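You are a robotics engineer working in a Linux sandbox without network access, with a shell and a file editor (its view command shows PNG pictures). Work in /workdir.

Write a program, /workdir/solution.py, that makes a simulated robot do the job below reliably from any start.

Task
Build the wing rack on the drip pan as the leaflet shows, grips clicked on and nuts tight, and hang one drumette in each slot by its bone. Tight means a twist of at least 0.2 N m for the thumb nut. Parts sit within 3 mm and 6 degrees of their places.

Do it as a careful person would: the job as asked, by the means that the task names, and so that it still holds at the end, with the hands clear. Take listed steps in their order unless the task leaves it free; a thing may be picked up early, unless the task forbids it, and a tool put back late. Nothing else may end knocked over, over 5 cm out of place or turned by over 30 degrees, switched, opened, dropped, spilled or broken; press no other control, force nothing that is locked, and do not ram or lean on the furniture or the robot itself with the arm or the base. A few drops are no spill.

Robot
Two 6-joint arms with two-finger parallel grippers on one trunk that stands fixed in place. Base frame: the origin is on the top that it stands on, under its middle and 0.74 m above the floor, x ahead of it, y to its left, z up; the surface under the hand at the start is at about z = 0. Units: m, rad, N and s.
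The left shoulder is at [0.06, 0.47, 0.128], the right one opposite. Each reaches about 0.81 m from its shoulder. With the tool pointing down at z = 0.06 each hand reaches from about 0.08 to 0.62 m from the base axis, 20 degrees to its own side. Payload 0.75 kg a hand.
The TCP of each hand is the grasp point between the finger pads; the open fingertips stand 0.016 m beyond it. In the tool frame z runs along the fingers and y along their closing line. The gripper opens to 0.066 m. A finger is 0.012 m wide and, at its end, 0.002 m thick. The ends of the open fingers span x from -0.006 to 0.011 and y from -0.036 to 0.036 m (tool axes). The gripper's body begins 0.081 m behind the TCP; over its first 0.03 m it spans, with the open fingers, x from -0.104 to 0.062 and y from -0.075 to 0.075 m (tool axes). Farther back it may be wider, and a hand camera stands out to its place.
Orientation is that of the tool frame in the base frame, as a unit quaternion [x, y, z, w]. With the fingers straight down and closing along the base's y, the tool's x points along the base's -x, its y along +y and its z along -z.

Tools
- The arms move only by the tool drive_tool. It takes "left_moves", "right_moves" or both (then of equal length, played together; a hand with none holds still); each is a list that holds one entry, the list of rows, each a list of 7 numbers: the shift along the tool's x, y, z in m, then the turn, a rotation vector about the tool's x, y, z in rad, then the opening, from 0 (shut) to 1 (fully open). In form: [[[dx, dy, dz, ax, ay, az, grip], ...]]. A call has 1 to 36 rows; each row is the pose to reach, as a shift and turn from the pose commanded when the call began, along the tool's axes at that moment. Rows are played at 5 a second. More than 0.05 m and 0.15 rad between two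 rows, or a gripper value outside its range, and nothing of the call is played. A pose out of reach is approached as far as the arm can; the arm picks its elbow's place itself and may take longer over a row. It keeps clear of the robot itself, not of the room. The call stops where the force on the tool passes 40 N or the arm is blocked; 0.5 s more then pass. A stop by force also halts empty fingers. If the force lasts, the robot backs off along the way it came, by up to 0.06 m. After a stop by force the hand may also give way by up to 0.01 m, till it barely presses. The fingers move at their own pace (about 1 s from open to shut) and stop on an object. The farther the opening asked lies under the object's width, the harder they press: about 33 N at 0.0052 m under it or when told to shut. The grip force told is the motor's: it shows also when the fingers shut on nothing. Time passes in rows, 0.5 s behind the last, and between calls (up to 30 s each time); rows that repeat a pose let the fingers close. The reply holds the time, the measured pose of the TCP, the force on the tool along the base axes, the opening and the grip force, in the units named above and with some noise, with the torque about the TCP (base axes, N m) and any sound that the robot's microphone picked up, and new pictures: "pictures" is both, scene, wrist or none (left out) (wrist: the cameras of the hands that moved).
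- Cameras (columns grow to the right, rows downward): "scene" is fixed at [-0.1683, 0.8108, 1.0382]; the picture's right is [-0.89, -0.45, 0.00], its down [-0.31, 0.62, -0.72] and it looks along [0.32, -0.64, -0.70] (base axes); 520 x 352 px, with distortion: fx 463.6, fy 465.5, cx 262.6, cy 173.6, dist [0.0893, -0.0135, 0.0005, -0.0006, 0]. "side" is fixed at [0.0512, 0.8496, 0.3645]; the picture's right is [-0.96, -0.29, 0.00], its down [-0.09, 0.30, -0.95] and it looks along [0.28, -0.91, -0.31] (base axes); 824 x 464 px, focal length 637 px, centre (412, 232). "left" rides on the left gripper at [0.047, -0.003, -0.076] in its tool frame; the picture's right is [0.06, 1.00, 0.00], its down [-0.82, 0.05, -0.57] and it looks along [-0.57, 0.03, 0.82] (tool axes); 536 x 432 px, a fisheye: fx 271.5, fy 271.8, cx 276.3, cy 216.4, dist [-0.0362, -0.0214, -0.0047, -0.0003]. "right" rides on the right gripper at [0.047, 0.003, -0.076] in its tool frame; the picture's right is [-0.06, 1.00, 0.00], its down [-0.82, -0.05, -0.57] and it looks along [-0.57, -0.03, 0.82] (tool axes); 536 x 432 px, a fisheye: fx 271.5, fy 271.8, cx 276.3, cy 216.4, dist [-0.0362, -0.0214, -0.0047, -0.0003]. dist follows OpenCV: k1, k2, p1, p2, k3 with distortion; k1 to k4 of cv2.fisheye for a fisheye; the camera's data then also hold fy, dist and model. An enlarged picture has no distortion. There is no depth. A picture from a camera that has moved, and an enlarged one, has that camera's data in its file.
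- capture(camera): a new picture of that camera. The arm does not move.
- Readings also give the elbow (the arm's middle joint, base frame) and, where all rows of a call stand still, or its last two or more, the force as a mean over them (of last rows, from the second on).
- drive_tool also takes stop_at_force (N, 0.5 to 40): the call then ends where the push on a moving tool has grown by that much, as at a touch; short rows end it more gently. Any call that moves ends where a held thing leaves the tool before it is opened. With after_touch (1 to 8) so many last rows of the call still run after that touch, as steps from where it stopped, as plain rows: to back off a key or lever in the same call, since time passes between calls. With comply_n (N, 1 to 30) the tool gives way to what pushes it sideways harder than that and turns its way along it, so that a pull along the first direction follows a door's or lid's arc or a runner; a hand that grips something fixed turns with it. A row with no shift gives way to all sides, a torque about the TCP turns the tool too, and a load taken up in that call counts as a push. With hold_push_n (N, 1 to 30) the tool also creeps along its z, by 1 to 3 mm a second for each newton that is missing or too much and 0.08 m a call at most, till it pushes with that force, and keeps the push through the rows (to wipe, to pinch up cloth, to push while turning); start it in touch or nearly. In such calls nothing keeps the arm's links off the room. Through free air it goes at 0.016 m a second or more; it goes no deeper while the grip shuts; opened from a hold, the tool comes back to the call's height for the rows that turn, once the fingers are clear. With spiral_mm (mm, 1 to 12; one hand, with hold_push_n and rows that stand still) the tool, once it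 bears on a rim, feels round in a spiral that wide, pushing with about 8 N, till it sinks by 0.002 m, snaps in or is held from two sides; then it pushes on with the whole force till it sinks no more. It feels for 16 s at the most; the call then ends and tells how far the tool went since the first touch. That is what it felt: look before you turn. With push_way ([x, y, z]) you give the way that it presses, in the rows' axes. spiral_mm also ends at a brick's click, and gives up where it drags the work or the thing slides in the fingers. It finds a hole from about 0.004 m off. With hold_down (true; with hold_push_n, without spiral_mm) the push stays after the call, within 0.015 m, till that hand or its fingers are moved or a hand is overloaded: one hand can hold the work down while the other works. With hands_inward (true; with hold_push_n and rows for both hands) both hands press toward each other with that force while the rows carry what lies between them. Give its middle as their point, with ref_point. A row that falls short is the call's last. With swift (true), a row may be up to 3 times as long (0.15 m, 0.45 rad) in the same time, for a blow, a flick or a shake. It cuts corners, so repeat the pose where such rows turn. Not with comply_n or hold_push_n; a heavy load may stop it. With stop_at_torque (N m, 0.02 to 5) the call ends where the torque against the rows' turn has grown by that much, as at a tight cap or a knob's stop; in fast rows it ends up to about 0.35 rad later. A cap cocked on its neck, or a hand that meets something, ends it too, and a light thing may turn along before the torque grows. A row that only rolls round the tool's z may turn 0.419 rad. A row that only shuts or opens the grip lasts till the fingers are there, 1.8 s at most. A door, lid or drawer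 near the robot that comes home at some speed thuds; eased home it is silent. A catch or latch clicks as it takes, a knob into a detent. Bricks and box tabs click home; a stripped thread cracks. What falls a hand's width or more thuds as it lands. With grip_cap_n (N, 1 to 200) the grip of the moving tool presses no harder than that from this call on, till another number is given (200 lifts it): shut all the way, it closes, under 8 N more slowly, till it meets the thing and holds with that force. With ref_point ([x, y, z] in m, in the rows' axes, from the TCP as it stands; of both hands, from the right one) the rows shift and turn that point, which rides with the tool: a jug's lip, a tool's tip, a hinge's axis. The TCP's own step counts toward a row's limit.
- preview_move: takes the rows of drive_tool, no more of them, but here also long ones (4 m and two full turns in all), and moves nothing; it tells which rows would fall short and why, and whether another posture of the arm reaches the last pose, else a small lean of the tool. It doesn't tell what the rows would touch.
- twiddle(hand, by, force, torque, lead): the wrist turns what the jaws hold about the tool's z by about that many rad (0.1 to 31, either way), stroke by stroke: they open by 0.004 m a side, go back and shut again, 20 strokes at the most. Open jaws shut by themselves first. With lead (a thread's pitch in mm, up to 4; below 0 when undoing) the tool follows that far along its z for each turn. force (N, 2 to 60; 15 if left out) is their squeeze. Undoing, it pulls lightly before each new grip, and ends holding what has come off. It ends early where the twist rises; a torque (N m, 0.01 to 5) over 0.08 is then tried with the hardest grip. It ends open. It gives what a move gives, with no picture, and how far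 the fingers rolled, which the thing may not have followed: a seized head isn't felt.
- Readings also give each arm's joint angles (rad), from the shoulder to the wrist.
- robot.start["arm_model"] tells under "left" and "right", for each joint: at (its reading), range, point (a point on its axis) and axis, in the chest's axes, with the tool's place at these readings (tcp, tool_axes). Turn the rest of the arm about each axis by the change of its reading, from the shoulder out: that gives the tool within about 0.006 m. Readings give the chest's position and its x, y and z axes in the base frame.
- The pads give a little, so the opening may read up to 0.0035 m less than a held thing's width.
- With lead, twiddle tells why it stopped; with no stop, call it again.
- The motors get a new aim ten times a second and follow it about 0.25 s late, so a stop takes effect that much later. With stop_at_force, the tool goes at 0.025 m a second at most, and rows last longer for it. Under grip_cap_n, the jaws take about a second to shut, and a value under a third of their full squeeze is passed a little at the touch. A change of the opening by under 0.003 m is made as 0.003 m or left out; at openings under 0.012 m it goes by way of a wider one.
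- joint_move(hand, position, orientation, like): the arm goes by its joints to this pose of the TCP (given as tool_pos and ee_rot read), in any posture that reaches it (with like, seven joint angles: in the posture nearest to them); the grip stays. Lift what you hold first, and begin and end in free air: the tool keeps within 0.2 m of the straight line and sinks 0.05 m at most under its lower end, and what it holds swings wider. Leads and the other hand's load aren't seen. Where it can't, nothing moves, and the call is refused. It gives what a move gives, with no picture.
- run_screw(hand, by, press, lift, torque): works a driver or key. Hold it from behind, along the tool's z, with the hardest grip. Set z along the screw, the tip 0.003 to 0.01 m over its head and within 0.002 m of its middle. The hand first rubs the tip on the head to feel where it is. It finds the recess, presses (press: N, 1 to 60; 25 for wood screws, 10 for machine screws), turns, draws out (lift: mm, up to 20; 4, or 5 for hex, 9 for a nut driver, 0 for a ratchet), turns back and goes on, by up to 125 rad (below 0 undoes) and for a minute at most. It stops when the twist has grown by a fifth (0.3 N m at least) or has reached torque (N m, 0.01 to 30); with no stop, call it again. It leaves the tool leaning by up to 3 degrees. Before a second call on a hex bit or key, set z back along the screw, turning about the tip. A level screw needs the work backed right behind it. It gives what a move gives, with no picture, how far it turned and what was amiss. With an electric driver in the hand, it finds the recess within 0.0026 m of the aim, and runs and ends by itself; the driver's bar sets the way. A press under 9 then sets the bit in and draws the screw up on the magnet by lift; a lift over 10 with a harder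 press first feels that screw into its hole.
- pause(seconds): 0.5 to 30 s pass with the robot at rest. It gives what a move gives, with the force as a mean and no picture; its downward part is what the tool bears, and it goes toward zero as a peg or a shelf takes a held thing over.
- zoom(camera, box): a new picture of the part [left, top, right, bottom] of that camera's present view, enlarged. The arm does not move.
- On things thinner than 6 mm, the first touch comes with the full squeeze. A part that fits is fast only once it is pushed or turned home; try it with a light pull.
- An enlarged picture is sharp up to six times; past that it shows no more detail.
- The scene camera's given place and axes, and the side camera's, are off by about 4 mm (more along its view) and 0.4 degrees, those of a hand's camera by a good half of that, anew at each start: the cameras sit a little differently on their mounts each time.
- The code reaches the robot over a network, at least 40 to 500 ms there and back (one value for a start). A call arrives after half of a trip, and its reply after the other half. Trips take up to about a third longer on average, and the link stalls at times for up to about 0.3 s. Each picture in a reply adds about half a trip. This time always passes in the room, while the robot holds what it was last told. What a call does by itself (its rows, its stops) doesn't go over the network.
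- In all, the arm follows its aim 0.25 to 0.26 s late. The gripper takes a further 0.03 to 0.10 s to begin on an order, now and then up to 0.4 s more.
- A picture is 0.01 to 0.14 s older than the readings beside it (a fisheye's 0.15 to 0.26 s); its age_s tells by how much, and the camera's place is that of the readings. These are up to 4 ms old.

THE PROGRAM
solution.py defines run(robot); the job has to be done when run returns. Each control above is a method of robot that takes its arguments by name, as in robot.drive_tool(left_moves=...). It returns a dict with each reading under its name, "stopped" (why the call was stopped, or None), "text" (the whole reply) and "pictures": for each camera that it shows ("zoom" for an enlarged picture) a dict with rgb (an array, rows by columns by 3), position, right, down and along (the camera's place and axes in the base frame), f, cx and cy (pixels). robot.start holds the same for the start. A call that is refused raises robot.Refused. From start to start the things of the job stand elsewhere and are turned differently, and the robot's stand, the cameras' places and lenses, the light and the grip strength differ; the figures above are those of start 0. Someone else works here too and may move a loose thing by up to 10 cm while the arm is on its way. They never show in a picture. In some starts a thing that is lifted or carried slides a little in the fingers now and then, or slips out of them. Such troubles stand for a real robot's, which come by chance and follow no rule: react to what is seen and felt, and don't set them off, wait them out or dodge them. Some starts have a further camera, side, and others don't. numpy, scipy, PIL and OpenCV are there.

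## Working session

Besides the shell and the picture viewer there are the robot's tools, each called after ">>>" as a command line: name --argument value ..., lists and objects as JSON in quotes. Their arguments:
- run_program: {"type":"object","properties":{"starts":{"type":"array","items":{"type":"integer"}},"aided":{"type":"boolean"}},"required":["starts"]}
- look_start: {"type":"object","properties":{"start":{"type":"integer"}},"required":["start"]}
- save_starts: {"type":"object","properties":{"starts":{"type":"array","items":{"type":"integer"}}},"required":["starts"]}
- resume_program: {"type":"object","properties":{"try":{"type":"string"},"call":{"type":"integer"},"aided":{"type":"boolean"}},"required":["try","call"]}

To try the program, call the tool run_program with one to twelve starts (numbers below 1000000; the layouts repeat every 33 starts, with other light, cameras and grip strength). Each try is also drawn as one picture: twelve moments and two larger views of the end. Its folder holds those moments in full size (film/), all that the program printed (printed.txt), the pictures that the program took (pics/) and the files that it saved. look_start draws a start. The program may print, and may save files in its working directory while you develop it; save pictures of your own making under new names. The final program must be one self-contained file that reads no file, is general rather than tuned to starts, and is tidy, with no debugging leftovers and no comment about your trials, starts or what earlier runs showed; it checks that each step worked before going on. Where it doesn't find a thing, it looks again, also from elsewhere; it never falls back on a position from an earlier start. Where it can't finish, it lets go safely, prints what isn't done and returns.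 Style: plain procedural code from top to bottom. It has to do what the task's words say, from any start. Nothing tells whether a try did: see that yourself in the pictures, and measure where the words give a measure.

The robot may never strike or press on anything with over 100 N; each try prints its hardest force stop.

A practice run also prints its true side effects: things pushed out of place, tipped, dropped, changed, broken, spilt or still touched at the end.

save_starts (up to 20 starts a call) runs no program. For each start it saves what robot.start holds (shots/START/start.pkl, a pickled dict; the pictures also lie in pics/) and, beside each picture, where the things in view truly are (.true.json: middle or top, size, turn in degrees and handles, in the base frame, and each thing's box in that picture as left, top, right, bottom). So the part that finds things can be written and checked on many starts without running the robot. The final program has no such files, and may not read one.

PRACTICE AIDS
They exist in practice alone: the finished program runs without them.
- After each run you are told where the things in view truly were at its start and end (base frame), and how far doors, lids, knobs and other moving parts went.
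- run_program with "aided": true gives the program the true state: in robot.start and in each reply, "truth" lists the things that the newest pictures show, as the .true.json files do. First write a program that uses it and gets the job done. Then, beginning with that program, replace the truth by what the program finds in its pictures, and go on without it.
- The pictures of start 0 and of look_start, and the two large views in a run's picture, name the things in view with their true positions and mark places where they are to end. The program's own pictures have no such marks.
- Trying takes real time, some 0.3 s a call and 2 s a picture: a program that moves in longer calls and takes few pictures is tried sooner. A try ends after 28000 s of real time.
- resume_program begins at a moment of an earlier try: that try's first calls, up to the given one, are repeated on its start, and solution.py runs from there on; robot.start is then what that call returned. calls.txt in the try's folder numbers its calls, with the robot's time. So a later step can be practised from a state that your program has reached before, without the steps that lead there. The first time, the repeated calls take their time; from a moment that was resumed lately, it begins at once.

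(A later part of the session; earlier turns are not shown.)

```bash
cd /workdir && cat runs/046_start248/log.txt | cut -c1-220 | head -120
```

```text
 445  855.5 STEP nut 2
 453  872.1 sighting nut 0.49 0.67 182 [  54.  -335.8    0.1] lean [-56.4  -2.    0. ]
 453  872.1 sighting nut 0.32 0.26 173 [ 150.8 -151.3  120.1] lean [  7.5 -47.5   0. ]
 453  872.1 sighting nut 0.19 0.27 215 [ 170.1 -167.2  125.5] lean [ 45.5 -51.2   0. ]
 458  889.7 best nut 3 of 28 first 0.44 40 top [(3, 0.51, 58), (0, 0.44, 40), (2, 0.45, 33)]
 458  889.7 fit 006_1 nut 0.51 d[-0.  0. -0.] r[ 0.  -0.  -9.8] 
 458  889.7 inspected nut True [  53.9 -327.2   16.7] lean [-116.6 -137.     0. ] low 0.63
 458  889.7 plan nut right cost 8.97 open 42.00 width 26.20 tool [ 1.7 -4.7 -8.7] [-3.2 -3.8 -8.7] from [  53.9 -327.2   16.7] to ('spot', array([156. , -47.2, 130.2]))
 460  902.1 best nut 0 of 2 first 0.49 22 top [(0, 0.49, 22), (1, 0.49, 19)]
 460  902.1 fit 007_2 nut 0.49 d[-0.6 -0.2  0.5] r[-0.1 -0.   0. ] 
 463  906.5 take nut miss [-0.4  0.6  0.3] width 24.80 force 33.10 moved [ 1.1 -1.3 -1.2]
 464  908.1 state holding
 464  908.1 put away nut 5.10 [161.5 -40.7 131.7] tool [-3.3 -3.8 -8.6]
 466  914.8 best nut 1 of 2 first 0.12 -10 top [(1, 0.5, 16), (0, 0.12, -10)]
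 466  914.8 fit 008_3 nut 0.50 d[ 0. -0. -0.] r[ 0.1 -0.   0.1] 
 466  914.8 put away nut 5.36 [159.1 -42.4 131.5] tool [-3.5 -4.  -8.5]
 471  921.2    low 115.82 [-1.7, -0.6, 9.8]
 479  936.9 best nut 1 of 28 first 0.52 53 top [(1, 0.53, 62), (3, 0.53, 61), (0, 0.52, 53)]
 479  936.9 fit 010_4 nut 0.53 d[-0.   0.   0.1] r[ 0.  -0.  -2.8] 
 479  936.9 inspected nut True [155.3 -47.9 131.5] lean [-14.8 179.1   0. ] low 115.43
 479  936.9 plan nut left cost 11.23 open 42.00 width 26.20 tool [-4.9 -0.4 -8.7] [-4.3 -7.5 -5. ] from [155.3 -47.9 131.5] to ('spot', array([344.1, -32.9, 127.3]))
 481  950.6 best nut 0 of 2 first 0.37 11 top [(0, 0.37, 11), (1, 0.38, 8)]
 481  950.6 fit 011_5 nut 0.37 d[0. 0. 0.] r[0. 0. 0.] REJECTED
 481  950.6 TROUBLE a nut is not where it was
 487  962.0 sighting nut 0.28 0.40 82 [115.2 -69.5  19.3] lean [ 14.6 -72.9   0. ]
 487  962.0 sighting nut 0.21 0.34 97 [244.4 -80.8   7.5] lean [-40.   -2.1   0. ]
 487  962.0 sighting nut 0.19 0.22 23 [164.4  73.9  19.7] lean [107.8 130.6  -0. ]
 487  962.0 sighting nut 0.41 0.67 187 [155.  -48.2 131.4] lean [144.4 106.5  -0. ]
 487  962.0 sighting nut 0.41 0.38 109 [ 275.7 -110.5  131.1] lean [-159.5   51.2    0. ]
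 487  962.0 sighting nut 0.36 0.30 99 [ 211.5 -107.   126.2] lean [78.7 -1.7  0. ]
 492  978.9 best nut 1 of 28 first 0.51 52 top [(1, 0.54, 63), (3, 0.53, 63), (0, 0.51, 52)]
 492  978.9 fit 015_6 nut 0.53 d[ 0.  -0.  -0.1] r[-0.1 -0.  -8.8] 
 492  978.9 inspected nut True [155.4 -47.9 131.2] lean [ 56.2 170.8  -0. ] low 115.19
 492  978.9 plan nut right cost 11.14 open 42.00 width 26.20 tool [-7.3  2.4 -6.5] [-5.6 -3.2 -7.7] from [155.4 -47.9 131.2] to ('spot', array([163.2, -43. , 127.3]))
 495  999.8 best nut 0 of 2 first 0.44 23 top [(0, 0.44, 23), (1, 0.43, 16)]
 495  999.8 fit 016_7 nut 0.43 d[-0.6 -0.3  0.8] r[0.3 0.3 1.1] 
 499 1005.2 take nut miss [-0.  -0.   0.1] width 24.80 force 33.10 moved [-0.1  0.3 -0.2]
 500 1006.8 state holding
 500 1006.8 put away nut 2.48 [165.4 -41.7 135.4] tool [-5.5 -3.2 -7.7]
 502 1013.6 best nut 0 of 2 first 0.65 38 top [(0, 0.65, 38), (1, 0.65, 34)]
 502 1013.6 fit 017_8 nut 0.65 d[-0.  -0.8  0.4] r[0.  0.4 0. ] 
 502 1013.6 put away nut 2.43 [165.2 -41.  135.7] tool [-5.5 -3.1 -7.8]
 507 1020.0    low 115.31 [0.1, 1.2, 8.2]
 515 1035.6 best nut 1 of 2 first 0.20 -11 top [(1, 0.6, 70), (0, 0.2, -11)]
 515 1035.6 fit 019_9 nut 0.61 d[0.  0.1 0.1] r[ 3.3  1.9 -0. ] 
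 515 1035.6 inspected nut True [164.4 -45.3 128.6] lean [ 45. -78.   0.] low 115.43
 515 1035.6 plan nut right cost 8.30 open 42.00 width 26.20 tool [ 5.6  3.2 -7.7] [ 4.3 -2.5 -8.7] from [164.4 -45.3 128.6] to ('spot', array([ 107.6, -233.6,    2.7]))
 518 1046.9 best nut 0 of 2 first 0.69 44 top [(0, 0.69, 44), (1, 0.69, 41)]
 518 1046.9 fit 020_10 nut 0.69 d[-0.1  0.6  0.6] r[-0.1  0.1 -0.2] 
 522 1052.3 take nut miss [-0.7 -0.1  0.3] width 25.20 force 32.70 moved [ 0.6 -0.  -0.7]
 523 1053.9 state holding
 523 1053.9 put away nut 5.82 [ 104.2 -231.7   19.2] tool [ 4.3 -2.5 -8.7]
 525 1061.9 best nut 0 of 2 first 0.66 30 top [(0, 0.66, 30), (1, 0.66, 28)]
 525 1061.9 fit 021_11 nut 0.66 d[ 0.  -0.7 -0.4] r[ 0.1 -0.4 -0. ] 
 525 1061.9 put away nut 5.86 [ 103.9 -232.3   18.9] tool [ 4.4 -2.6 -8.6]
 530 1068.4    low 0.35 [-0.1, 2.2, 8.9]
 537 1080.4 best nut 0 of 2 first 0.63 76 top [(0, 0.63, 76), (1, 0.27, -3)]
 537 1080.4 fit 023_12 nut 0.63 d[-2.4 -0.2 -1. ] r[0.1 0.1 0. ] 
 537 1080.4 inspected nut True [ 107.6 -235.9    1. ] lean [ 0.1  0.1 -0. ] low 0.94
 537 1080.4 plan nut right cost 1.55 open 42.00 width 26.20 tool [ -0.   0. -10.] [ -0.  -0. -10.] from [ 107.6 -235.9    1. ] to [136.   0. 114.]
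 539 1083.8 best nut 0 of 2 first 0.55 29 top [(0, 0.55, 29), (1, 0.55, 25)]
 539 1083.8 fit 024_13 nut 0.55 d[-0.3 -0.1  0.3] r[-0.2  0.  -0.9] 
 546 1092.1 take nut miss [-0.4 -0.6  1.4] width 25.20 force 33.10 moved [ 0.5  0.8 -0.9]
 547 1093.7 state holding
 550 1100.4 fit 026_14 plate 0.55 d[ 0.7 -1.   0.4] r[ 0.2 -0.3 -0.3] 
 550 1100.4 best nut 0 of 2 first 0.67 53 top [(0, 0.67, 53), (1, 0.67, 48)]
 550 1100.4 fit 026_15 nut 0.67 d[-1.1 -0.8  1.1] r[ 0.2 -0.3 -0. ] post 0.39 d[ 0.4  0.3 -0.2] r[-0.3  0.4  0. ] plate 0.55 d[ 0.  -0.   0.4] r[ 0.2 -0.3 -0. ] 
 553 1105.2 enter nut miss [0.  0.1 0.7] off [-0.2  0.4  8.2] depth 14.00 turn [-0.2  0.1 -0.1]
 554 1105.9    sink [-0.4  0.6  7.3]
 555 1106.9 home nut off [-0.7 -0.   6.2] [3.4, 4.7, 2.0]
 559 1113.6    stroke 1.40 [ 0.   0.1 -0.1] [-2.   0.4 -0. ] 0.08 25.20
 564 1121.9    stroke 1.40 [-0.3 -1.4 -2.1] [0.4 1.  2.1] 0.05 25.50
 567 1128.2    stroke 1.40 [-0.8 -0.9 -1.6] [0.3 1.3 3.9] 0.05 25.80
 571 1135.3    stroke 1.40 [-0.4 -0.5  1.1] [ 1.   1.6 -1.3] 0.07 25.50
 575 1142.8    stroke 1.40 [-0.6  0.9  1.5] [-1.5  1.3 -1.1] 0.05 25.20
 578 1149.0    stroke 1.40 [0.3 1.  1.8] [-1.5  1.2 -2.9] 0.03 25.50
 582 1156.2    stroke 1.40 [ 0.  -0.1  2.1] [-0.7  1.1  0.1] 0.04 25.50
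 585 1162.5    stroke 1.40 [ 0.4  0.6 -2.5] [-0.9  0.6  3. ] 0.06 25.20
 588 1169.0    stroke 1.40 [-0.7  0.  -3. ] [-0.5  0.4  3.1] 0.03 25.20
 592 1176.5    stroke 1.40 [-0.9 -0.3 -0. ] [ 0.8  1.7 -0.5] 0.03 25.80
 596 1183.7    stroke 1.40 [0.5 0.6 1.3] [-1.8 -0.8  0.5] 0.06 25.20
 600 1190.1 fit 027_16 plate 0.69 d[-0.3 -2.2  0.3] r[ 0.1 -0.2 -0.7] 
 601 1190.1 best nut 0 of 2 first 0.60 60 top [(0, 0.6, 60), (1, 0.6, 53)]
 601 1190.1 fit 028_17 nut 0.60 d[-0.6  0.8  2. ] r[ 0.3 -0.8  0. ] plate 0.67 d[0.2 0.1 0.1] r[ 0.1  0.  -0. ] 
 601 1190.1 seated nut [-0.8  0.8  2. ] lean [ 0.3 -0.8  0. ]
 604 1195.3 take nut miss [-0.3  0.5 -0.4] width 25.20 force 32.70 moved [ 0.1 -1.2  0.4]
 608 1204.8    stroke 1.40 [-0.7  0.2 -2.7] [-0.1  2.8  2.1] 0.07 24.50
 612 1214.7    stroke 1.40 [-0.3 -0.4  0.1] [-0.8  2.2  0.6] 0.03 24.80
 615 1225.9   * drive_tool stopped in row 22 (right hand): the torque grew by the amount asked; the commanded pose is now the measured one stopped in row 22 (right hand): the torque grew by the amount asked; the commande
 615 1225.9    stroke 1.40 [0.2 0.9 2.8] [0. 0. 0.] -0.21 24.50
 620 1232.6 fit 029_18 plate 0.68 d[-0.3 -2.  -0.6] r[ 0.1  0.1 -0.3] 
 621 1232.6 best nut 0 of 2 first 0.59 58 top [(0, 0.59, 58), (1, 0.59, 52)]
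 621 1232.6 fit 030_19 nut 0.59 d[0.1 0.6 1.4] r[ 0.4 -0.   0. ] plate 0.67 d[ 0.2  0.1 -0.1] r[ 0.3 -0.1 -0.1] 
 621 1232.6 seated nut [-0.1  0.7  1.2] lean [ 0.4 -0.   0. ]
 627 1240.5 take nut miss [ 0.7 -0.4  0. ] width 25.20 force 32.80 moved [-1.2  0.2  0.2]
 635 1251.4 twists [25. 31. 38. 34. 18. 28. 38.] friction 0.02 24.50
 638 1255.3 state nut_2
 640 1260.1 end real 627.36 cpu 53.40 rss 269
 640 1260.1 state end
```

View /workdir/runs/046_start248/film.png

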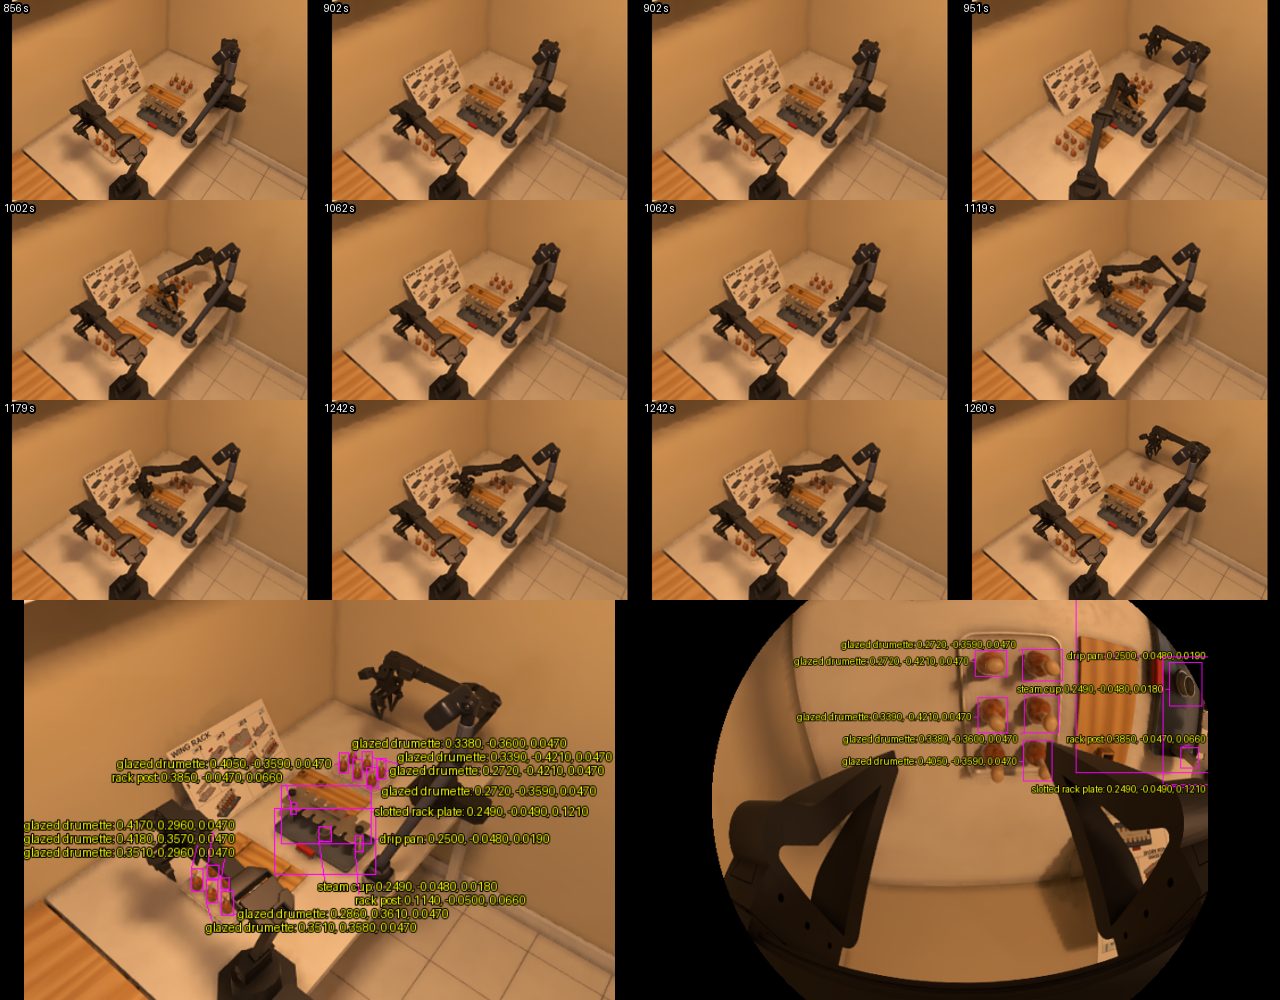

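```bash
cd /workdir && cp -r src src_bak10 && cat src/20_shapes.py src/30_vision.py
```

```text
# ---------------------------------------------------------------- shapes of the parts
# A shape is a table of edge points and a list of convex solids. Sizes are written in mm.
# Each edge point lies between two faces, its side and its cap; its cue tells how the colour
# changes from the cap outward.

POINT, ALONG, SIDE, CAP, CUE = (slice(k, k + 3) for k in range(0, 15, 3))
RADIUS, KIND, FINE = 15, 16, 17
SHARP, SMOOTH, MARKED = 0, 1, 2   # cue only as an outline; shows only as an outline; cue from any side
ANY, DARKER, BRIGHTER = (0, 0, 0), (-0.4, -0.4, -0.2), (0.4, 0.4, 0.2)
WARMER, GREENER, LESS_RED = (1.6, 0, -1.0), (-0.8, 0.8, 0.4), (-1.0, 1.0, 0)


def edge_points(points, side, cap, cue=ANY, radius=0.0, kind=SHARP, fine=False):
    side, cap = (unit(np.broadcast_to(normal, np.shape(points))) for normal in (side, cap))
    rest = np.tile([*cue, radius * MM, kind, fine], (len(points), 1))
    return np.hstack([(points - radius * (side + cap)) * MM, unit(np.cross(cap, side)), side, cap, rest])


def line(a, b, side, cap, step, **style):
    a, b = np.array(a, float), np.array(b, float)
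    count = max(1, round(norm(b - a) / step))
    return edge_points(a + (np.arange(count)[:, None] + 0.5) / count * (b - a), side, cap, **style)


def outward_and_up(pair, outward):
    return pair[0] * outward + pair[1] * UP


def loop(corners, z, step, side=(1, 0), cap=(0, 1), closed=True, **style):
    """A level polygon, counterclockwise; side and cap are given as (outward, upward)."""
    corners = np.c_[corners, np.full(len(corners), z)]
    pairs = list(zip(corners, np.roll(corners, -1, 0)))[:None if closed else -1]
    return np.vstack([line(a, b, *(outward_and_up(face, unit(np.cross(b - a, UP))) for face in (side, cap)),
                           step, **style) for a, b in pairs])


def circle(r, z, count, side=(1, 0), cap=(0, 1), **style):
    angles = (np.arange(count) + 0.5) / count * 2 * np.pi
    outward = np.c_[np.cos(angles), np.sin(angles), np.zeros(count)]
    return edge_points(r * outward + z * UP, outward_and_up(side, outward), outward_and_up(cap, outward), **style)


def rectangle(x, y, corner=0.0):
    signs = ((1, -1), (1, 1), (-1, 1), (-1, -1))
    arcs = np.linspace(-np.pi / 2, 0, 5 if corner else 1)
    return [(sx * (x - corner) + corner * np.cos(a + k * np.pi / 2), sy * (y - corner) + corner * np.sin(a + k * np.pi / 2))
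            for k, (sx, sy) in enumerate(signs) for a in arcs]


def prism(corners, *heights):
    return np.array([(x, y, z) for x, y in corners for z in heights], float)


def lathe(profile, count=32):
    angles = np.arange(count) / count * 2 * np.pi
    return np.array([(r * np.cos(a), r * np.sin(a), z) for r, z in profile for a in angles])


def body_edges(points, step, sharp=True, **style):
    """The edges of the convex body round these points."""
    hull, rows = ConvexHull(points), []
    for face, others in enumerate(hull.neighbors):
        for other in others[others > face]:
            side, cap = hull.equations[face, :3], hull.equations[other, :3]
            if side @ cap < 0.99999:
                a, b = points[np.intersect1d(hull.simplices[face], hull.simplices[other])]
                rows.append(line(a, b, side, cap, step, kind=SHARP if sharp and side @ cap < 0.5 else SMOOTH, **style))
    return np.vstack(rows)


def shifted(edges, shift=(0, 0, 0), angle=0.0):
    edges = edges.copy()
    edges[:, :12] = (edges[:, :12].reshape(-1, 4, 3) @ spin(angle).T).reshape(-1, 12)
    edges[:, POINT] += np.array(shift) * MM
    return edges


def both_ends(edges):
    edges = np.vstack(edges)
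    return np.vstack([edges, shifted(edges, angle=np.pi)])


def make_shape(edges, bodies=(), middle=None):
    """bulk holds a few points all over the shape, for judging clearances; corners its outermost ones."""
    edges = np.vstack(edges)
    bodies = [np.array(body) * MM for body in bodies]
    solids = [np.unique(ConvexHull(body).equations.round(7), axis=0) for body in bodies]
    balls = [(body.mean(0), np.linalg.norm(body - body.mean(0), axis=1).max() + MM) for body in bodies]
    points = np.vstack(bodies + [edges[:, POINT]])
    bulk = points[np.unique((points / (5 * MM)).round(), axis=0, return_index=True)[1]]
    return dict(edges=edges, solids=solids, balls=balls, bulk=bulk, size=np.linalg.norm(bulk, axis=1).max(),
                corners=points[ConvexHull(points).vertices], middle=(middle * MM if middle else bulk[:, 2].mean()) * UP)


def lowest_of(pose, shape):
    return pose[0][2] + (shape["corners"] @ pose[1][2]).min()


def resting(shape, rot, point):
    """The pose in which a shape, turned so, rests on this point's level with its middle over it."""
    return point - flat(rot @ shape["middle"]) - lowest_of((np.zeros(3), rot), shape) * UP, rot


def square(half):
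    return rectangle(half, half)


def box(x, y, z):
    return np.array([(a, b, c) for a in x for b in y for c in z], float)


SOCKET_X, SOCKET_TOP, RIB_Y, RIB_TOP, TAB_TOP, RING_TOP, PAN_FLOOR = 136.0, 38.0, 98.0, 26.5, 15.6, 12.3, 4.0
GRIP_HEIGHT, CUP_HEIGHT, SHOULDER, STUD_TOP, NUT_HEIGHT = 18.0, 28.0, 106.0, 124.0, 16.0
PLATE_TOP, HANDLE_TOP, SLOT_PITCH, SLOT_END, SLOT_SEAT, PLATE_EDGE = 4.0, 20.0, 42.0, 24.0, 29.7, 51.0
KNOB_FOOT, KNOB_TOP, KNUCKLE = 67.5, 84.0, 68.3   # a drumette hangs on the plate at the height of its KNUCKLE
PLATE_FOOT, RACK_TOP = PAN_FLOOR + SHOULDER, PAN_FLOOR + SHOULDER + PLATE_TOP
INWARD, SLOPE_IN, UNDERSIDE = (-1, 0), (-1, 1), (0, -1)


def pan_shape():
    hole = dict(cue=DARKER, kind=MARKED, fine=True)
    socket = np.vstack([loop(square(12.45), SOCKET_TOP, 3), loop(square(9.86), SOCKET_TOP, 3, SLOPE_IN, fine=True),
                        loop(square(8.3), SOCKET_TOP - 2.4, 3, INWARD, SLOPE_IN, **hole)])
    tab = loop([(36, 88), (36, 108), (-36, 108), (-36, 88)], TAB_TOP, 4, closed=False, cue=WARMER, radius=0.5, kind=SMOOTH)
    rib = np.vstack([loop(rectangle(24, 1), RIB_TOP, 4, (1, 1), fine=True),
                     loop(rectangle(24, 2), RIB_TOP - 1.5, 4, (1, 0), (1, 1), **hole)])
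    edges = [loop(rectangle(154.6, 84.5, 14), 19.7, 6, cue=WARMER, radius=1, kind=SMOOTH),
             both_ends([shifted(socket, (SOCKET_X, 0, 0)), tab, shifted(rib, (0, RIB_Y, 0))]),
             circle(28.1, RING_TOP, 40, cue=DARKER, kind=MARKED), circle(25, RING_TOP, 40, SLOPE_IN, fine=True),
             circle(23.5, RING_TOP - 1.5, 40, INWARD, SLOPE_IN, **hole)]
    bodies = [prism(square(12.45), 0, SOCKET_TOP - 3) + (SOCKET_X, 0, 0), box((-35, 35), (84, 107), (12, TAB_TOP - 0.5))]
    return make_shape(edges, [body * (side, side, 1) for body in bodies for side in (1, -1)])


def grip_shape():
    body, cap, seam, rounded = rectangle(31, 9), rectangle(33, 9, 3.3), 10.5, dict(radius=3.1, kind=SMOOTH)
    corners = [line((x, y, 0), (x, y, seam), (x, 0, 0), (0, y, 0), 2, cue=LESS_RED) for x, y in body]
    return make_shape([loop(cap, GRIP_HEIGHT, 2, cue=LESS_RED, **rounded), loop(cap, seam, 2, cap=UNDERSIDE, **rounded),
                       loop(body, seam, 2), loop(body, 0, 2, cap=UNDERSIDE, cue=LESS_RED), *corners],
                      [prism(rectangle(32, 8), seam + 1, GRIP_HEIGHT - 1), prism(body, 0, seam)])


def flanks(body, step, **style):
    """The outline of a round body's side."""
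    edges = body_edges(body, step, **style)
    return edges[edges[:, KIND] == SMOOTH]


def cup_shape():
    wall = lathe([(22.5, 0), (22.5, CUP_HEIGHT)], 48)
    return make_shape([circle(22.5, CUP_HEIGHT, 60), circle(19.55, CUP_HEIGHT, 60, INWARD),
                       circle(22.5, 0, 60, cap=UNDERSIDE), flanks(wall, 3)], [wall])


def post_shape():
    shaft, stud = prism(square(8), 0, SHOULDER), lathe([(3, SHOULDER + 1), (3, STUD_TOP - 1), (2.1, STUD_TOP)], 16)
    corner = line([8, 8, 2], [8, 8, SHOULDER - 2], [1, 0, 0], [0, 1, 0], 3, radius=0.3, kind=SMOOTH)
    return make_shape([loop(square(8), SHOULDER, 1.5), loop(square(8), 0, 1.5, cap=UNDERSIDE),
                       body_edges(stud, 1.5, sharp=False), circle(2.1, STUD_TOP, 16, (1, 1), fine=True)]
                      + [shifted(corner, angle=k * np.pi / 2) for k in range(4)], [shaft, stud])


def nut_shape():
    head, collar = lathe([(13.15, 5), (13.15, NUT_HEIGHT)], 24), lathe([(8, 0), (8, 5)], 16)
    hole = dict(cue=DARKER, kind=MARKED, fine=True)
    return make_shape([circle(13.15, NUT_HEIGHT, 48, cue=BRIGHTER), circle(13.15, 5, 48, cap=UNDERSIDE, cue=BRIGHTER),
                       flanks(head, 2, cue=BRIGHTER), circle(8, 0, 24, cap=UNDERSIDE), flanks(collar, 2),
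                       circle(3.3, NUT_HEIGHT, 20, INWARD, **hole), circle(2.9, 0, 20, INWARD, UNDERSIDE, **hole)],
                      [head, collar])


def plate_shape():
    end, edge, mouth = 149, PLATE_EDGE, PLATE_EDGE - 7
    corners, teeth = [(end, SLOT_END), (end, mouth), (end - 5, edge)], [end]
    for x in (2.5 - np.arange(6)) * SLOT_PITCH:
        corners += [(x + 10.9, edge), (x + 5.9, mouth), (x + 5.9, SLOT_END),
                    (x - 5.9, SLOT_END), (x - 5.9, mouth), (x - 10.9, edge)]
        teeth += [x + 5.9, x - 5.9]
    corners += [(5 - end, edge), (-end, mouth), (-end, -SLOT_END)]
    hole = shifted(circle(4, PLATE_TOP, 20, INWARD, cue=DARKER, kind=MARKED), (SOCKET_X, 0, 0))
    bodies = [prism(rectangle(59.3, 2.4), 0, HANDLE_TOP), prism(rectangle(end, SLOT_END), 0, PLATE_TOP - 1)]
    bodies += [box(pair, (2 - edge, edge - 2), (0, PLATE_TOP - 1)) for pair in np.reshape(teeth + [-end], (-1, 2))]
    return make_shape([both_ends([loop(corners, PLATE_TOP, 4, closed=False), hole]),
                       loop(rectangle(59.3, 2.4), HANDLE_TOP, 3.3)], bodies)


def drumette_shape(yaw=None):
    """Meat and knuckle are oval, their long axis at this yaw; without one, round."""
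    def oval(rings, count):
        sizes = [((a + b) / 2, (a + b) / 2, z) if yaw is None else (a, b, z) for a, b, z in rings]
        return np.vstack([lathe([(1, 1)], count) * size for size in sizes]) @ spin(yaw or 0).T

    meat = oval([(10, 9.5, 0), (15.1, 13.7, 4.2), (17.2, 16, 10), (18.1, 16.8, 20), (16.1, 14.4, 31.5), (11.7, 11, 40.6), (6, 5.6, 48)], 20)
    knob = oval([(4.5, 4.5, KNOB_FOOT), (8.2, 8.3, 69.3), (9, 8.4, 71.3), (10, 8.2, 75), (9.4, 7.7, 80), (6.7, 5.5, 83.2), (2.5, 2, KNOB_TOP)], 24)
    neck = lathe([(4.7, 48), (4.3, KNOB_FOOT)], 16)
    return make_shape([body_edges(meat, 5, sharp=False, cue=GREENER), body_edges(neck, 2.5, sharp=False),
                       body_edges(knob, 1.5, sharp=False)], [meat, neck, knob], middle=23)


def leaflet_shape():
    """The leaflet on its stand: its outline, its darkest drawing, and the walls behind and beside it."""
    face = np.vstack([loop(rectangle(152.5, 211), 0, 12, cue=DARKER),
                      shifted(loop(rectangle(27.5, 49.5, 4), 0, 4, cue=BRIGHTER, kind=MARKED), (-107, -98.5, 0))])
    face = shifted(face, (152.5, 0, 0))
    face[:, :12] = (face[:, :12].reshape(-1, 4, 3) @ turn([0, -60 * DEG, 0]).T).reshape(-1, 12)
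    stand = np.array([(x, y, z) for x, z in ((0, -3), (153, 262), (200, 262), (200, -3)) for y in (-211, 211)], float)
    return make_shape([shifted(face, (0, 0, 3))], [stand, box((200, 300), (-800, 800), (0, 700)), box((-700, 300), (-790, -690), (0, 700))])


def plain_shape(*bodies):
    """Something that only stands in the way."""
    return make_shape([body_edges(body, 12) for body in bodies], bodies)


@lru_cache(maxsize=None)
def fingers_shape(width):
    """Both fingers in the tool frame, at an opening in whole mm."""
    sections = ((16, (-2.1, 8), 1.5), (-38, (-19, 19), 25), (-60, (-27, 24), 32), (-81, (-22, 26), 36))
    finger = np.vstack([box(xs, (0, thickness), [z]) for z, xs, thickness in sections])
    knuckle = box((0, 26), (5, 30), (-46, -81))
    return plain_shape(*((body + (0, width / 2, 0)) * (1, side, 1) for body in (finger, knuckle) for side in (1, -1)))


HAND_BODY = plain_shape(box((-32, 26), (-76, 76), (-74, -110)), box((-105, -25), (-25, 25), (-90, -150)),
                        box((20, 63), (-9, 9), (-65, -98)), lathe([(30, -110), (46, -140), (46, -230)], 8))
SHAPES = dict(pan=pan_shape(), grip=grip_shape(), cup=cup_shape(), post=post_shape(), plate=plate_shape(),
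              nut=nut_shape(), drumette=drumette_shape(), leaflet=leaflet_shape(),
              board=plain_shape(box((-234, 66), (-54, 54), (-8, 0)), *(prism(square(13), 0, 20) + (x, 0, 0) for x in (-44, 44))),
              rest=plain_shape(box((-150, 150), (-54, 54), (-20, -12)), *(box((x, x + 12), (-44, 44), (-12, -1)) for x in (-90, 78))),
              tray=make_shape([loop(rectangle(107, 68, 15), 11, 5)], [prism(rectangle(109, 70, 15), 0, 4)]))
OVAL_DRUMETTES = [drumette_shape(yaw * DEG) for yaw in range(0, 180, 30)]
PAN_BULK = plain_shape(box((-155, 155), (-85, 85), (0, 20)), box((-36, 36), (-108, 108), (12, 33)))
# ---------------------------------------------------------------- fitting shapes to pictures

SHAKE = spread(0.3, 0.4, 0.08, 0.12)   # what the calibrated arm model misses from one pose to the next


def make_view(hand, picture):
    """A picture with what is needed to compare it with the beliefs."""
    arm = ARM[hand]
    joints = {h: read_joints(h) for h in HANDS}
    joints[hand] = solve_joints(hand, compose(camera_pose(picture), inverse(arm["given_mount"])), joints[hand])
    lens = {key: picture[key] for key in arm["lens"] if key in picture}
    image = cv2.GaussianBlur(picture["rgb"].astype(np.float32), (0, 0), 0.7)
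    return dict(hand=hand, lens=lens, image=image, joints=joints, opening={h: opening(h) for h in HANDS})


def coarse(view):
    """An enlarged view with fewer pixels, for a shape that is less exact than the picture."""
    lens, scale = view["lens"], 500 / view["lens"]["f"]
    if scale > 0.95:
        return view
    image = cv2.resize(view["image"], None, fx=scale, fy=scale, interpolation=cv2.INTER_AREA)
    centre = {key: (lens[key] + 0.5) * scale - 0.5 for key in ("cx", "cy")}
    return dict(view, lens=dict(centre, f=500), image=cv2.GaussianBlur(image, (0, 0), 0.5))


def locate(estimate, view, hand):
    """An estimate's pose when the view was taken, and a list of (estimate, twists) that move it."""
    if not hand:
        return estimate["value"], [(estimate, twists_of(estimate["value"][0], np.eye(3)))]
    offsets = ARM[hand]["offsets"]
    pos, rot, axes, points = forward(hand, view["joints"][hand] + offsets["value"])
    moves = [(offsets, jacobian(axes, points, np.zeros(3)))]
    if hand == view["hand"] and "shake" in view:
        moves.append((view["shake"], twists_of(pos, np.eye(3))))
        pos, rot = nudged((pos, rot), view["shake"]["value"])
    pose = compose((pos, rot), estimate["value"])
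    return pose, moves + [(estimate, twists_of(pose[0], rot))]


def eye(view):
    return locate(ARM[view["hand"]]["mount"], view, view["hand"])[0]


def project(view, points, camera=None):
    pos, rot = camera or eye(view)
    return to_pixels(view["lens"], (points - pos) @ rot)


def solids_of(thing, pose, shape):
    """A shape's solids in the base frame, as (thing, planes, middle, radius)."""
    found = []
    for planes, (middle, radius) in zip(shape["solids"], shape["balls"]):
        normals = planes[:, :3] @ pose[1].T
        found.append((thing, np.c_[normals, planes[:, 3] - normals @ pose[0]], pose[0] + pose[1] @ middle, radius))
    return found


def blockers(view):
    """The convex solids that may hide something in this view."""
    placed = [(thing, locate(thing, view, thing["hand"])[0], thing["shape"]) for thing in THINGS if thing["value"] is not None]
    for hand in HANDS:
        pose = forward(hand, view["joints"][hand] + ARM[hand]["offsets"]["value"])[:2]
        placed.append((None, pose, fingers_shape(round(view["opening"][hand] / MM))))
        if hand != view["hand"]:
            placed.append((None, pose, HAND_BODY))
    return [solid for one in placed + [(None, *fixture) for fixture in FIXTURES] for solid in solids_of(*one)]


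def hidden(points, camera, solids, owner=None):
    result = np.zeros(len(points), bool)
    if not solids:
        return result
    middles, radii = np.array([solid[2] for solid in solids]) - camera, np.array([solid[3] for solid in solids])
    near = (middles ** 2).sum(1) - (unit(points - camera) @ middles.T).clip(0) ** 2 < radii ** 2
    for k in np.flatnonzero(near.any(0)):
        (thing, planes), some = solids[k][:2], points[near[:, k]]
        outside = some @ planes[:, :3].T + planes[:, 3] + (0.5 * MM if owner and thing is owner else -0.7 * MM)
        rate = (camera - some) @ planes[:, :3].T
        at = -outside / np.where(np.abs(rate) < 1e-12, 1e-12, rate)
        enter = np.where(rate < 0, at, 0).max(1).clip(0, None)
        leave = np.where(rate >= 0, at, 1).min(1).clip(None, 1)
        result[near[:, k]] |= enter < leave
    return result


def in_picture(view, pixels, margin=4):
    height, width = view["image"].shape[:2]
    inside = ((pixels > margin) & (pixels < [width - 1 - margin, height - 1 - margin])).all(-1)
    if view["lens"].get("model") == "fisheye":
        inside &= np.hypot(pixels[..., 0] - view["lens"]["cx"], pixels[..., 1] - view["lens"]["cy"]) < 255
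    return inside


def expected_edges(view, thing, solids):
    """The edge points of a thing that should show: its own coordinates, pixels, normals and colour cues."""
    edges = thing["shape"]["edges"]
    pos, rot = locate(thing, view, thing["hand"])[0]
    camera = eye(view)
    sight = unit((camera[0] - pos) @ rot - edges[:, POINT])
    side, cap = (sight * edges[:, SIDE]).sum(1), (sight * edges[:, CAP]).sum(1)
    outline = side * cap < 0
    shows = np.where(edges[:, KIND] == SMOOTH, outline, np.maximum(side, cap) > 0.05)
    if view["lens"]["f"] < 400:
        shows &= edges[:, FINE] == 0
    edges, outline = edges[shows], outline[shows]
    outward = unit(np.cross(edges[:, ALONG], sight[shows])) * np.sign(cap[shows])[:, None]
    own = edges[:, POINT] + edges[:, [RADIUS]] * outward
    points = own @ rot.T + pos
    pixels = project(view, points, camera)
    along = project(view, points + 1e-4 * edges[:, ALONG] @ rot.T, camera) - pixels
    normals = unit(along[:, ::-1] * [-1, 1])
    away = project(view, points + 1e-4 * outward @ rot.T, camera) - pixels
    normals *= np.sign((away * normals).sum(1))[:, None]
    keep = in_picture(view, pixels) & (np.abs((sight[shows] * edges[:, ALONG]).sum(1)) < 0.97)
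    keep[keep] = ~hidden(points[keep], camera[0], solids, thing)
    cues = edges[:, CUE] * (outline | (edges[:, KIND] == MARKED))[:, None]
    return own[keep], pixels[keep], normals[keep], cues[keep]


def sample(image, pixels):
    pixels = pixels.astype(np.float32)
    return cv2.remap(image, pixels[..., 0], pixels[..., 1], cv2.INTER_LINEAR, borderMode=cv2.BORDER_REPLICATE)


def edge_peaks(view, pixels, normals, cues, span):
    """Strength and exact place of the edges found along each normal, within span pixels."""
    steps = np.arange(-span - 2, span + 3)
    line = pixels[:, None] + steps[None, :, None] * normals[:, None]
    along = (normals[:, ::-1] * [-1, 1])[:, None]
    profile = sum(sample(view["image"], line + k * along) for k in (-2.6, -1.3, 0, 1.3, 2.6)) / 5
    window = np.ones((1, 9), np.uint8)
    level = cv2.dilate(profile, window) + cv2.erode(profile, window) + 24
    slope = (profile[:, 2:] - profile[:, :-2]) / level[:, 1:-1]
    score = np.where(cues.any(1)[:, None], (slope * cues[:, None]).sum(2), np.sqrt((slope ** 2).mean(2)))
    before, here, after = score[:, :-2], score[:, 1:-1], score[:, 2:]
    strength = np.where((here >= before) & (here > after) & (here > 0.012), here / (np.abs(here) + 0.04), 0)
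    return strength, steps[2:-2] + np.clip(0.5 * (before - after) / (before - 2 * here + after - 1e-9), -0.5, 0.5)


def best_shift(slopes, strength, centre, weight):
    """Annealed random search for the step, in standard deviations, that lays most points on edges."""
    count, size = strength.shape
    _, gains, ways = np.linalg.svd(slopes / np.sqrt(count), full_matrices=False)
    used = max(1, min(10, int((gains > 0.4).sum())))
    gains, ways = gains[:used], ways[:used]
    moves, centre = (ways @ slopes.T).astype(np.float32), ways @ centre
    tries = centre + RANDOM.standard_normal((2400, used))
    tries[0] = 0
    width = max(1.0, norm(gains) / 3)
    for width in list(np.geomspace(width, 0.9, int(np.log(width / 0.9) * 4) + 3)) + [0.9]:
        table = np.zeros(strength.shape, np.float32)
        for k in range(-int(2.5 * width), int(2.5 * width) + 1):
            table = np.maximum(table, np.roll(strength, k, 1) * np.float32(np.exp(-0.5 * (k / width) ** 2)))
        table[:, [0, -1]] = 0
        at = np.clip((tries.astype(np.float32) @ moves + size / 2).astype(np.int32), 0, size - 1)
        score = table.ravel()[at + np.arange(count) * size] @ weight - 0.5 * ((tries - centre) ** 2).sum(1)
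        best = tries[np.argsort(-score)[:70]]
        scatter = RANDOM.standard_normal((70 * 13, used)) / np.sqrt(4 + used * (gains / width) ** 2)
        tries = np.vstack([best, np.repeat(best, 13, 0) + scatter * RANDOM.uniform(0.3, 1.5, (70 * 13, 1))])
    return best[0] @ ways


def compare(views, things, solids, columns):
    """For each view and thing: the expected edges, and how far each moves with every estimated number."""
    found = []
    for view, blocking in zip(views, solids):
        camera, camera_moves = locate(ARM[view["hand"]]["mount"], view, view["hand"])
        for number, thing in enumerate(things):
            own, pixels, normals, cues = expected_edges(view, thing, blocking)
            if not len(own):
                continue
            (pos, rot), moves = locate(thing, view, thing["hand"])
            points = own @ rot.T + pos
            rate = np.stack([((project(view, points + 1e-5 * axis, camera) - pixels) * normals).sum(1) * 1e5
                             for axis in np.eye(3)], 1)
            twists = np.zeros((6, len(BELIEF["cov"])))
            for sign, movers in ((1, moves), (-1, camera_moves)):
                for estimate, twist in movers:
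                    twists[:, estimate["index"]] += sign * twist
            slopes = np.c_[rate, np.cross(points, rate)] @ twists[:, columns]
            found.append(dict(view=view, number=number, pixels=pixels, normals=normals, cues=cues, slopes=slopes))
    return found


def match(views, things, need=np.inf):
    """Lay things on the edges in these views. The beliefs change only if each has its needed share of edges found.

    Returns for each thing that share, the number of edge points that should show, and its pose.
    """
    kept = len(BELIEF["estimates"]), len(BELIEF["cov"])
    views, shakes = [coarse(view) if things[0]["name"] == "drumette" else view for view in views], {}
    for view in views:
        key = view["hand"], tuple(view["joints"][view["hand"]].round(3))
        view["shake"] = shakes[key] = shakes.get(key) or new_estimate(SHAKE, value=np.zeros(6))
    hands = sorted({view["hand"] for view in views} | {thing["hand"] for thing in things if thing["hand"]})
    active = list(things) + list(shakes.values()) + [ARM[hand][part] for hand in hands for part in ("offsets", "mount")]
    columns = np.concatenate([estimate["index"] for estimate in active])
    before = [estimate["value"] for estimate in active]
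    root = np.linalg.cholesky(BELIEF["cov"][np.ix_(columns, columns)])
    shift, information = np.zeros(len(columns)), np.eye(len(columns))
    shares, counts = np.zeros(len(things)), np.zeros(len(things))
    for width in (None, None, 2.0, 1.3, 1.0):
        if width != 1.3:
            solids = [blockers(view) for view in views]
        found = compare(views, things, solids, columns)
        if not found:
            break
        slopes = np.vstack([item["slopes"] for item in found]) @ root
        number = np.concatenate([np.full(len(item["pixels"]), item["number"]) for item in found])
        reach = np.percentile(np.linalg.norm(slopes, axis=1), 80)
        span = 5 if width else int(np.clip(3 * reach, 6, 70))
        peaks = [edge_peaks(item["view"], item["pixels"], item["normals"], item["cues"], span) for item in found]
        strength, place = (np.vstack(part) for part in zip(*peaks))
        counts = np.bincount(number, minlength=len(things))
        if width is None:
            weight = np.minimum(0.4, 50 / counts[number]).astype(np.float32)
            shift = shift + best_shift(slopes, strength, -shift, weight)
        else:
            step, rows = np.zeros(len(columns)), np.arange(len(slopes))
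            for _ in range(3):
                near = strength * np.exp(-0.5 * ((place - (slopes @ step)[:, None]) / width) ** 2)
                pick = near.argmax(1)
                weight = near[rows, pick] * np.minimum(2.0, 150 / counts[number])
                information = np.eye(len(columns)) + slopes.T @ (slopes * weight[:, None])
                step = np.linalg.solve(information, slopes.T @ (weight * place[rows, pick]) - shift)
            shift = shift + step
            shares = np.bincount(number, near[rows, pick], len(things)) / np.maximum(counts, 25)
        steps = np.split(root @ shift, np.cumsum([len(estimate["index"]) for estimate in active]))
        for estimate, value, step in zip(active, before, steps):
            estimate["value"] = nudged(value, step)
    results = [dict(share=share, count=count, pose=thing["value"]) for thing, share, count in zip(things, shares, counts)]
    for estimate, value in zip(active, before):
        estimate["value"] = value
    if (shares >= need).all():
        gain = np.linalg.solve(root, BELIEF["cov"][columns]).T
        for estimate in BELIEF["estimates"]:
            if estimate["value"] is not None:
                estimate["value"] = nudged(estimate["value"], gain[estimate["index"]] @ shift)
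        BELIEF["cov"] = BELIEF["cov"] - gain @ (np.eye(len(columns)) - np.linalg.inv(information)) @ gain.T
    for view in views:
        del view["shake"]
    del BELIEF["estimates"][kept[0]:]
    BELIEF["cov"] = BELIEF["cov"][:kept[1], :kept[1]].copy()
    return results


def need_of(thing):
    return 0.3 if thing["name"] == "drumette" else 0.38


def fit(views, things, need=None):
    """Tells whether all the things were found where they are believed to be; if so, the beliefs are made exact."""
    needs = np.array([need or need_of(thing) for thing in things])
    return all(result["share"] >= least for result, least in zip(match(views, things, needs), needs))


def fit_best(views, things, guesses, sure=1.0, need=None):
    """Fit with that guess (pose, sigma) for the first thing which shows best. The first guess is the likeliest.

    No more are tried if one of the first two has a sure share of its edges found.
    """
    thing, tried = things[0], []
    for pose, sigma in guesses if len(guesses) > 1 else ():
        set_thing(thing, pose, sigma, thing["hand"])
        result = match(views, things)[0]
        tried.append(dict(result, guess=(result["pose"] if tried else pose, sigma),
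                          evidence=(result["share"] - (0.29 if tried else 0.25)) * result["count"]))
        if len(tried) == 2 and max(one["share"] for one in tried) > sure:
            break
    best = max(tried, key=lambda one: (one["share"] > (need or need_of(thing)), one["evidence"]), default=dict(guess=guesses[0]))
    tried and note("best", thing["name"], [one is best for one in tried].index(True), "of", len(tried), "first", tried[0]["share"], round(tried[0]["evidence"]), "top", [(k, float(round(tried[k]["share"], 2)), round(tried[k]["evidence"])) for k in np.argsort([-one["evidence"] for one in tried])[:3].tolist()])
    set_thing(thing, *best["guess"], thing["hand"])
    if fit(views, things, need):
        return True
    set_thing(thing, *guesses[0], thing["hand"])
    return False
```

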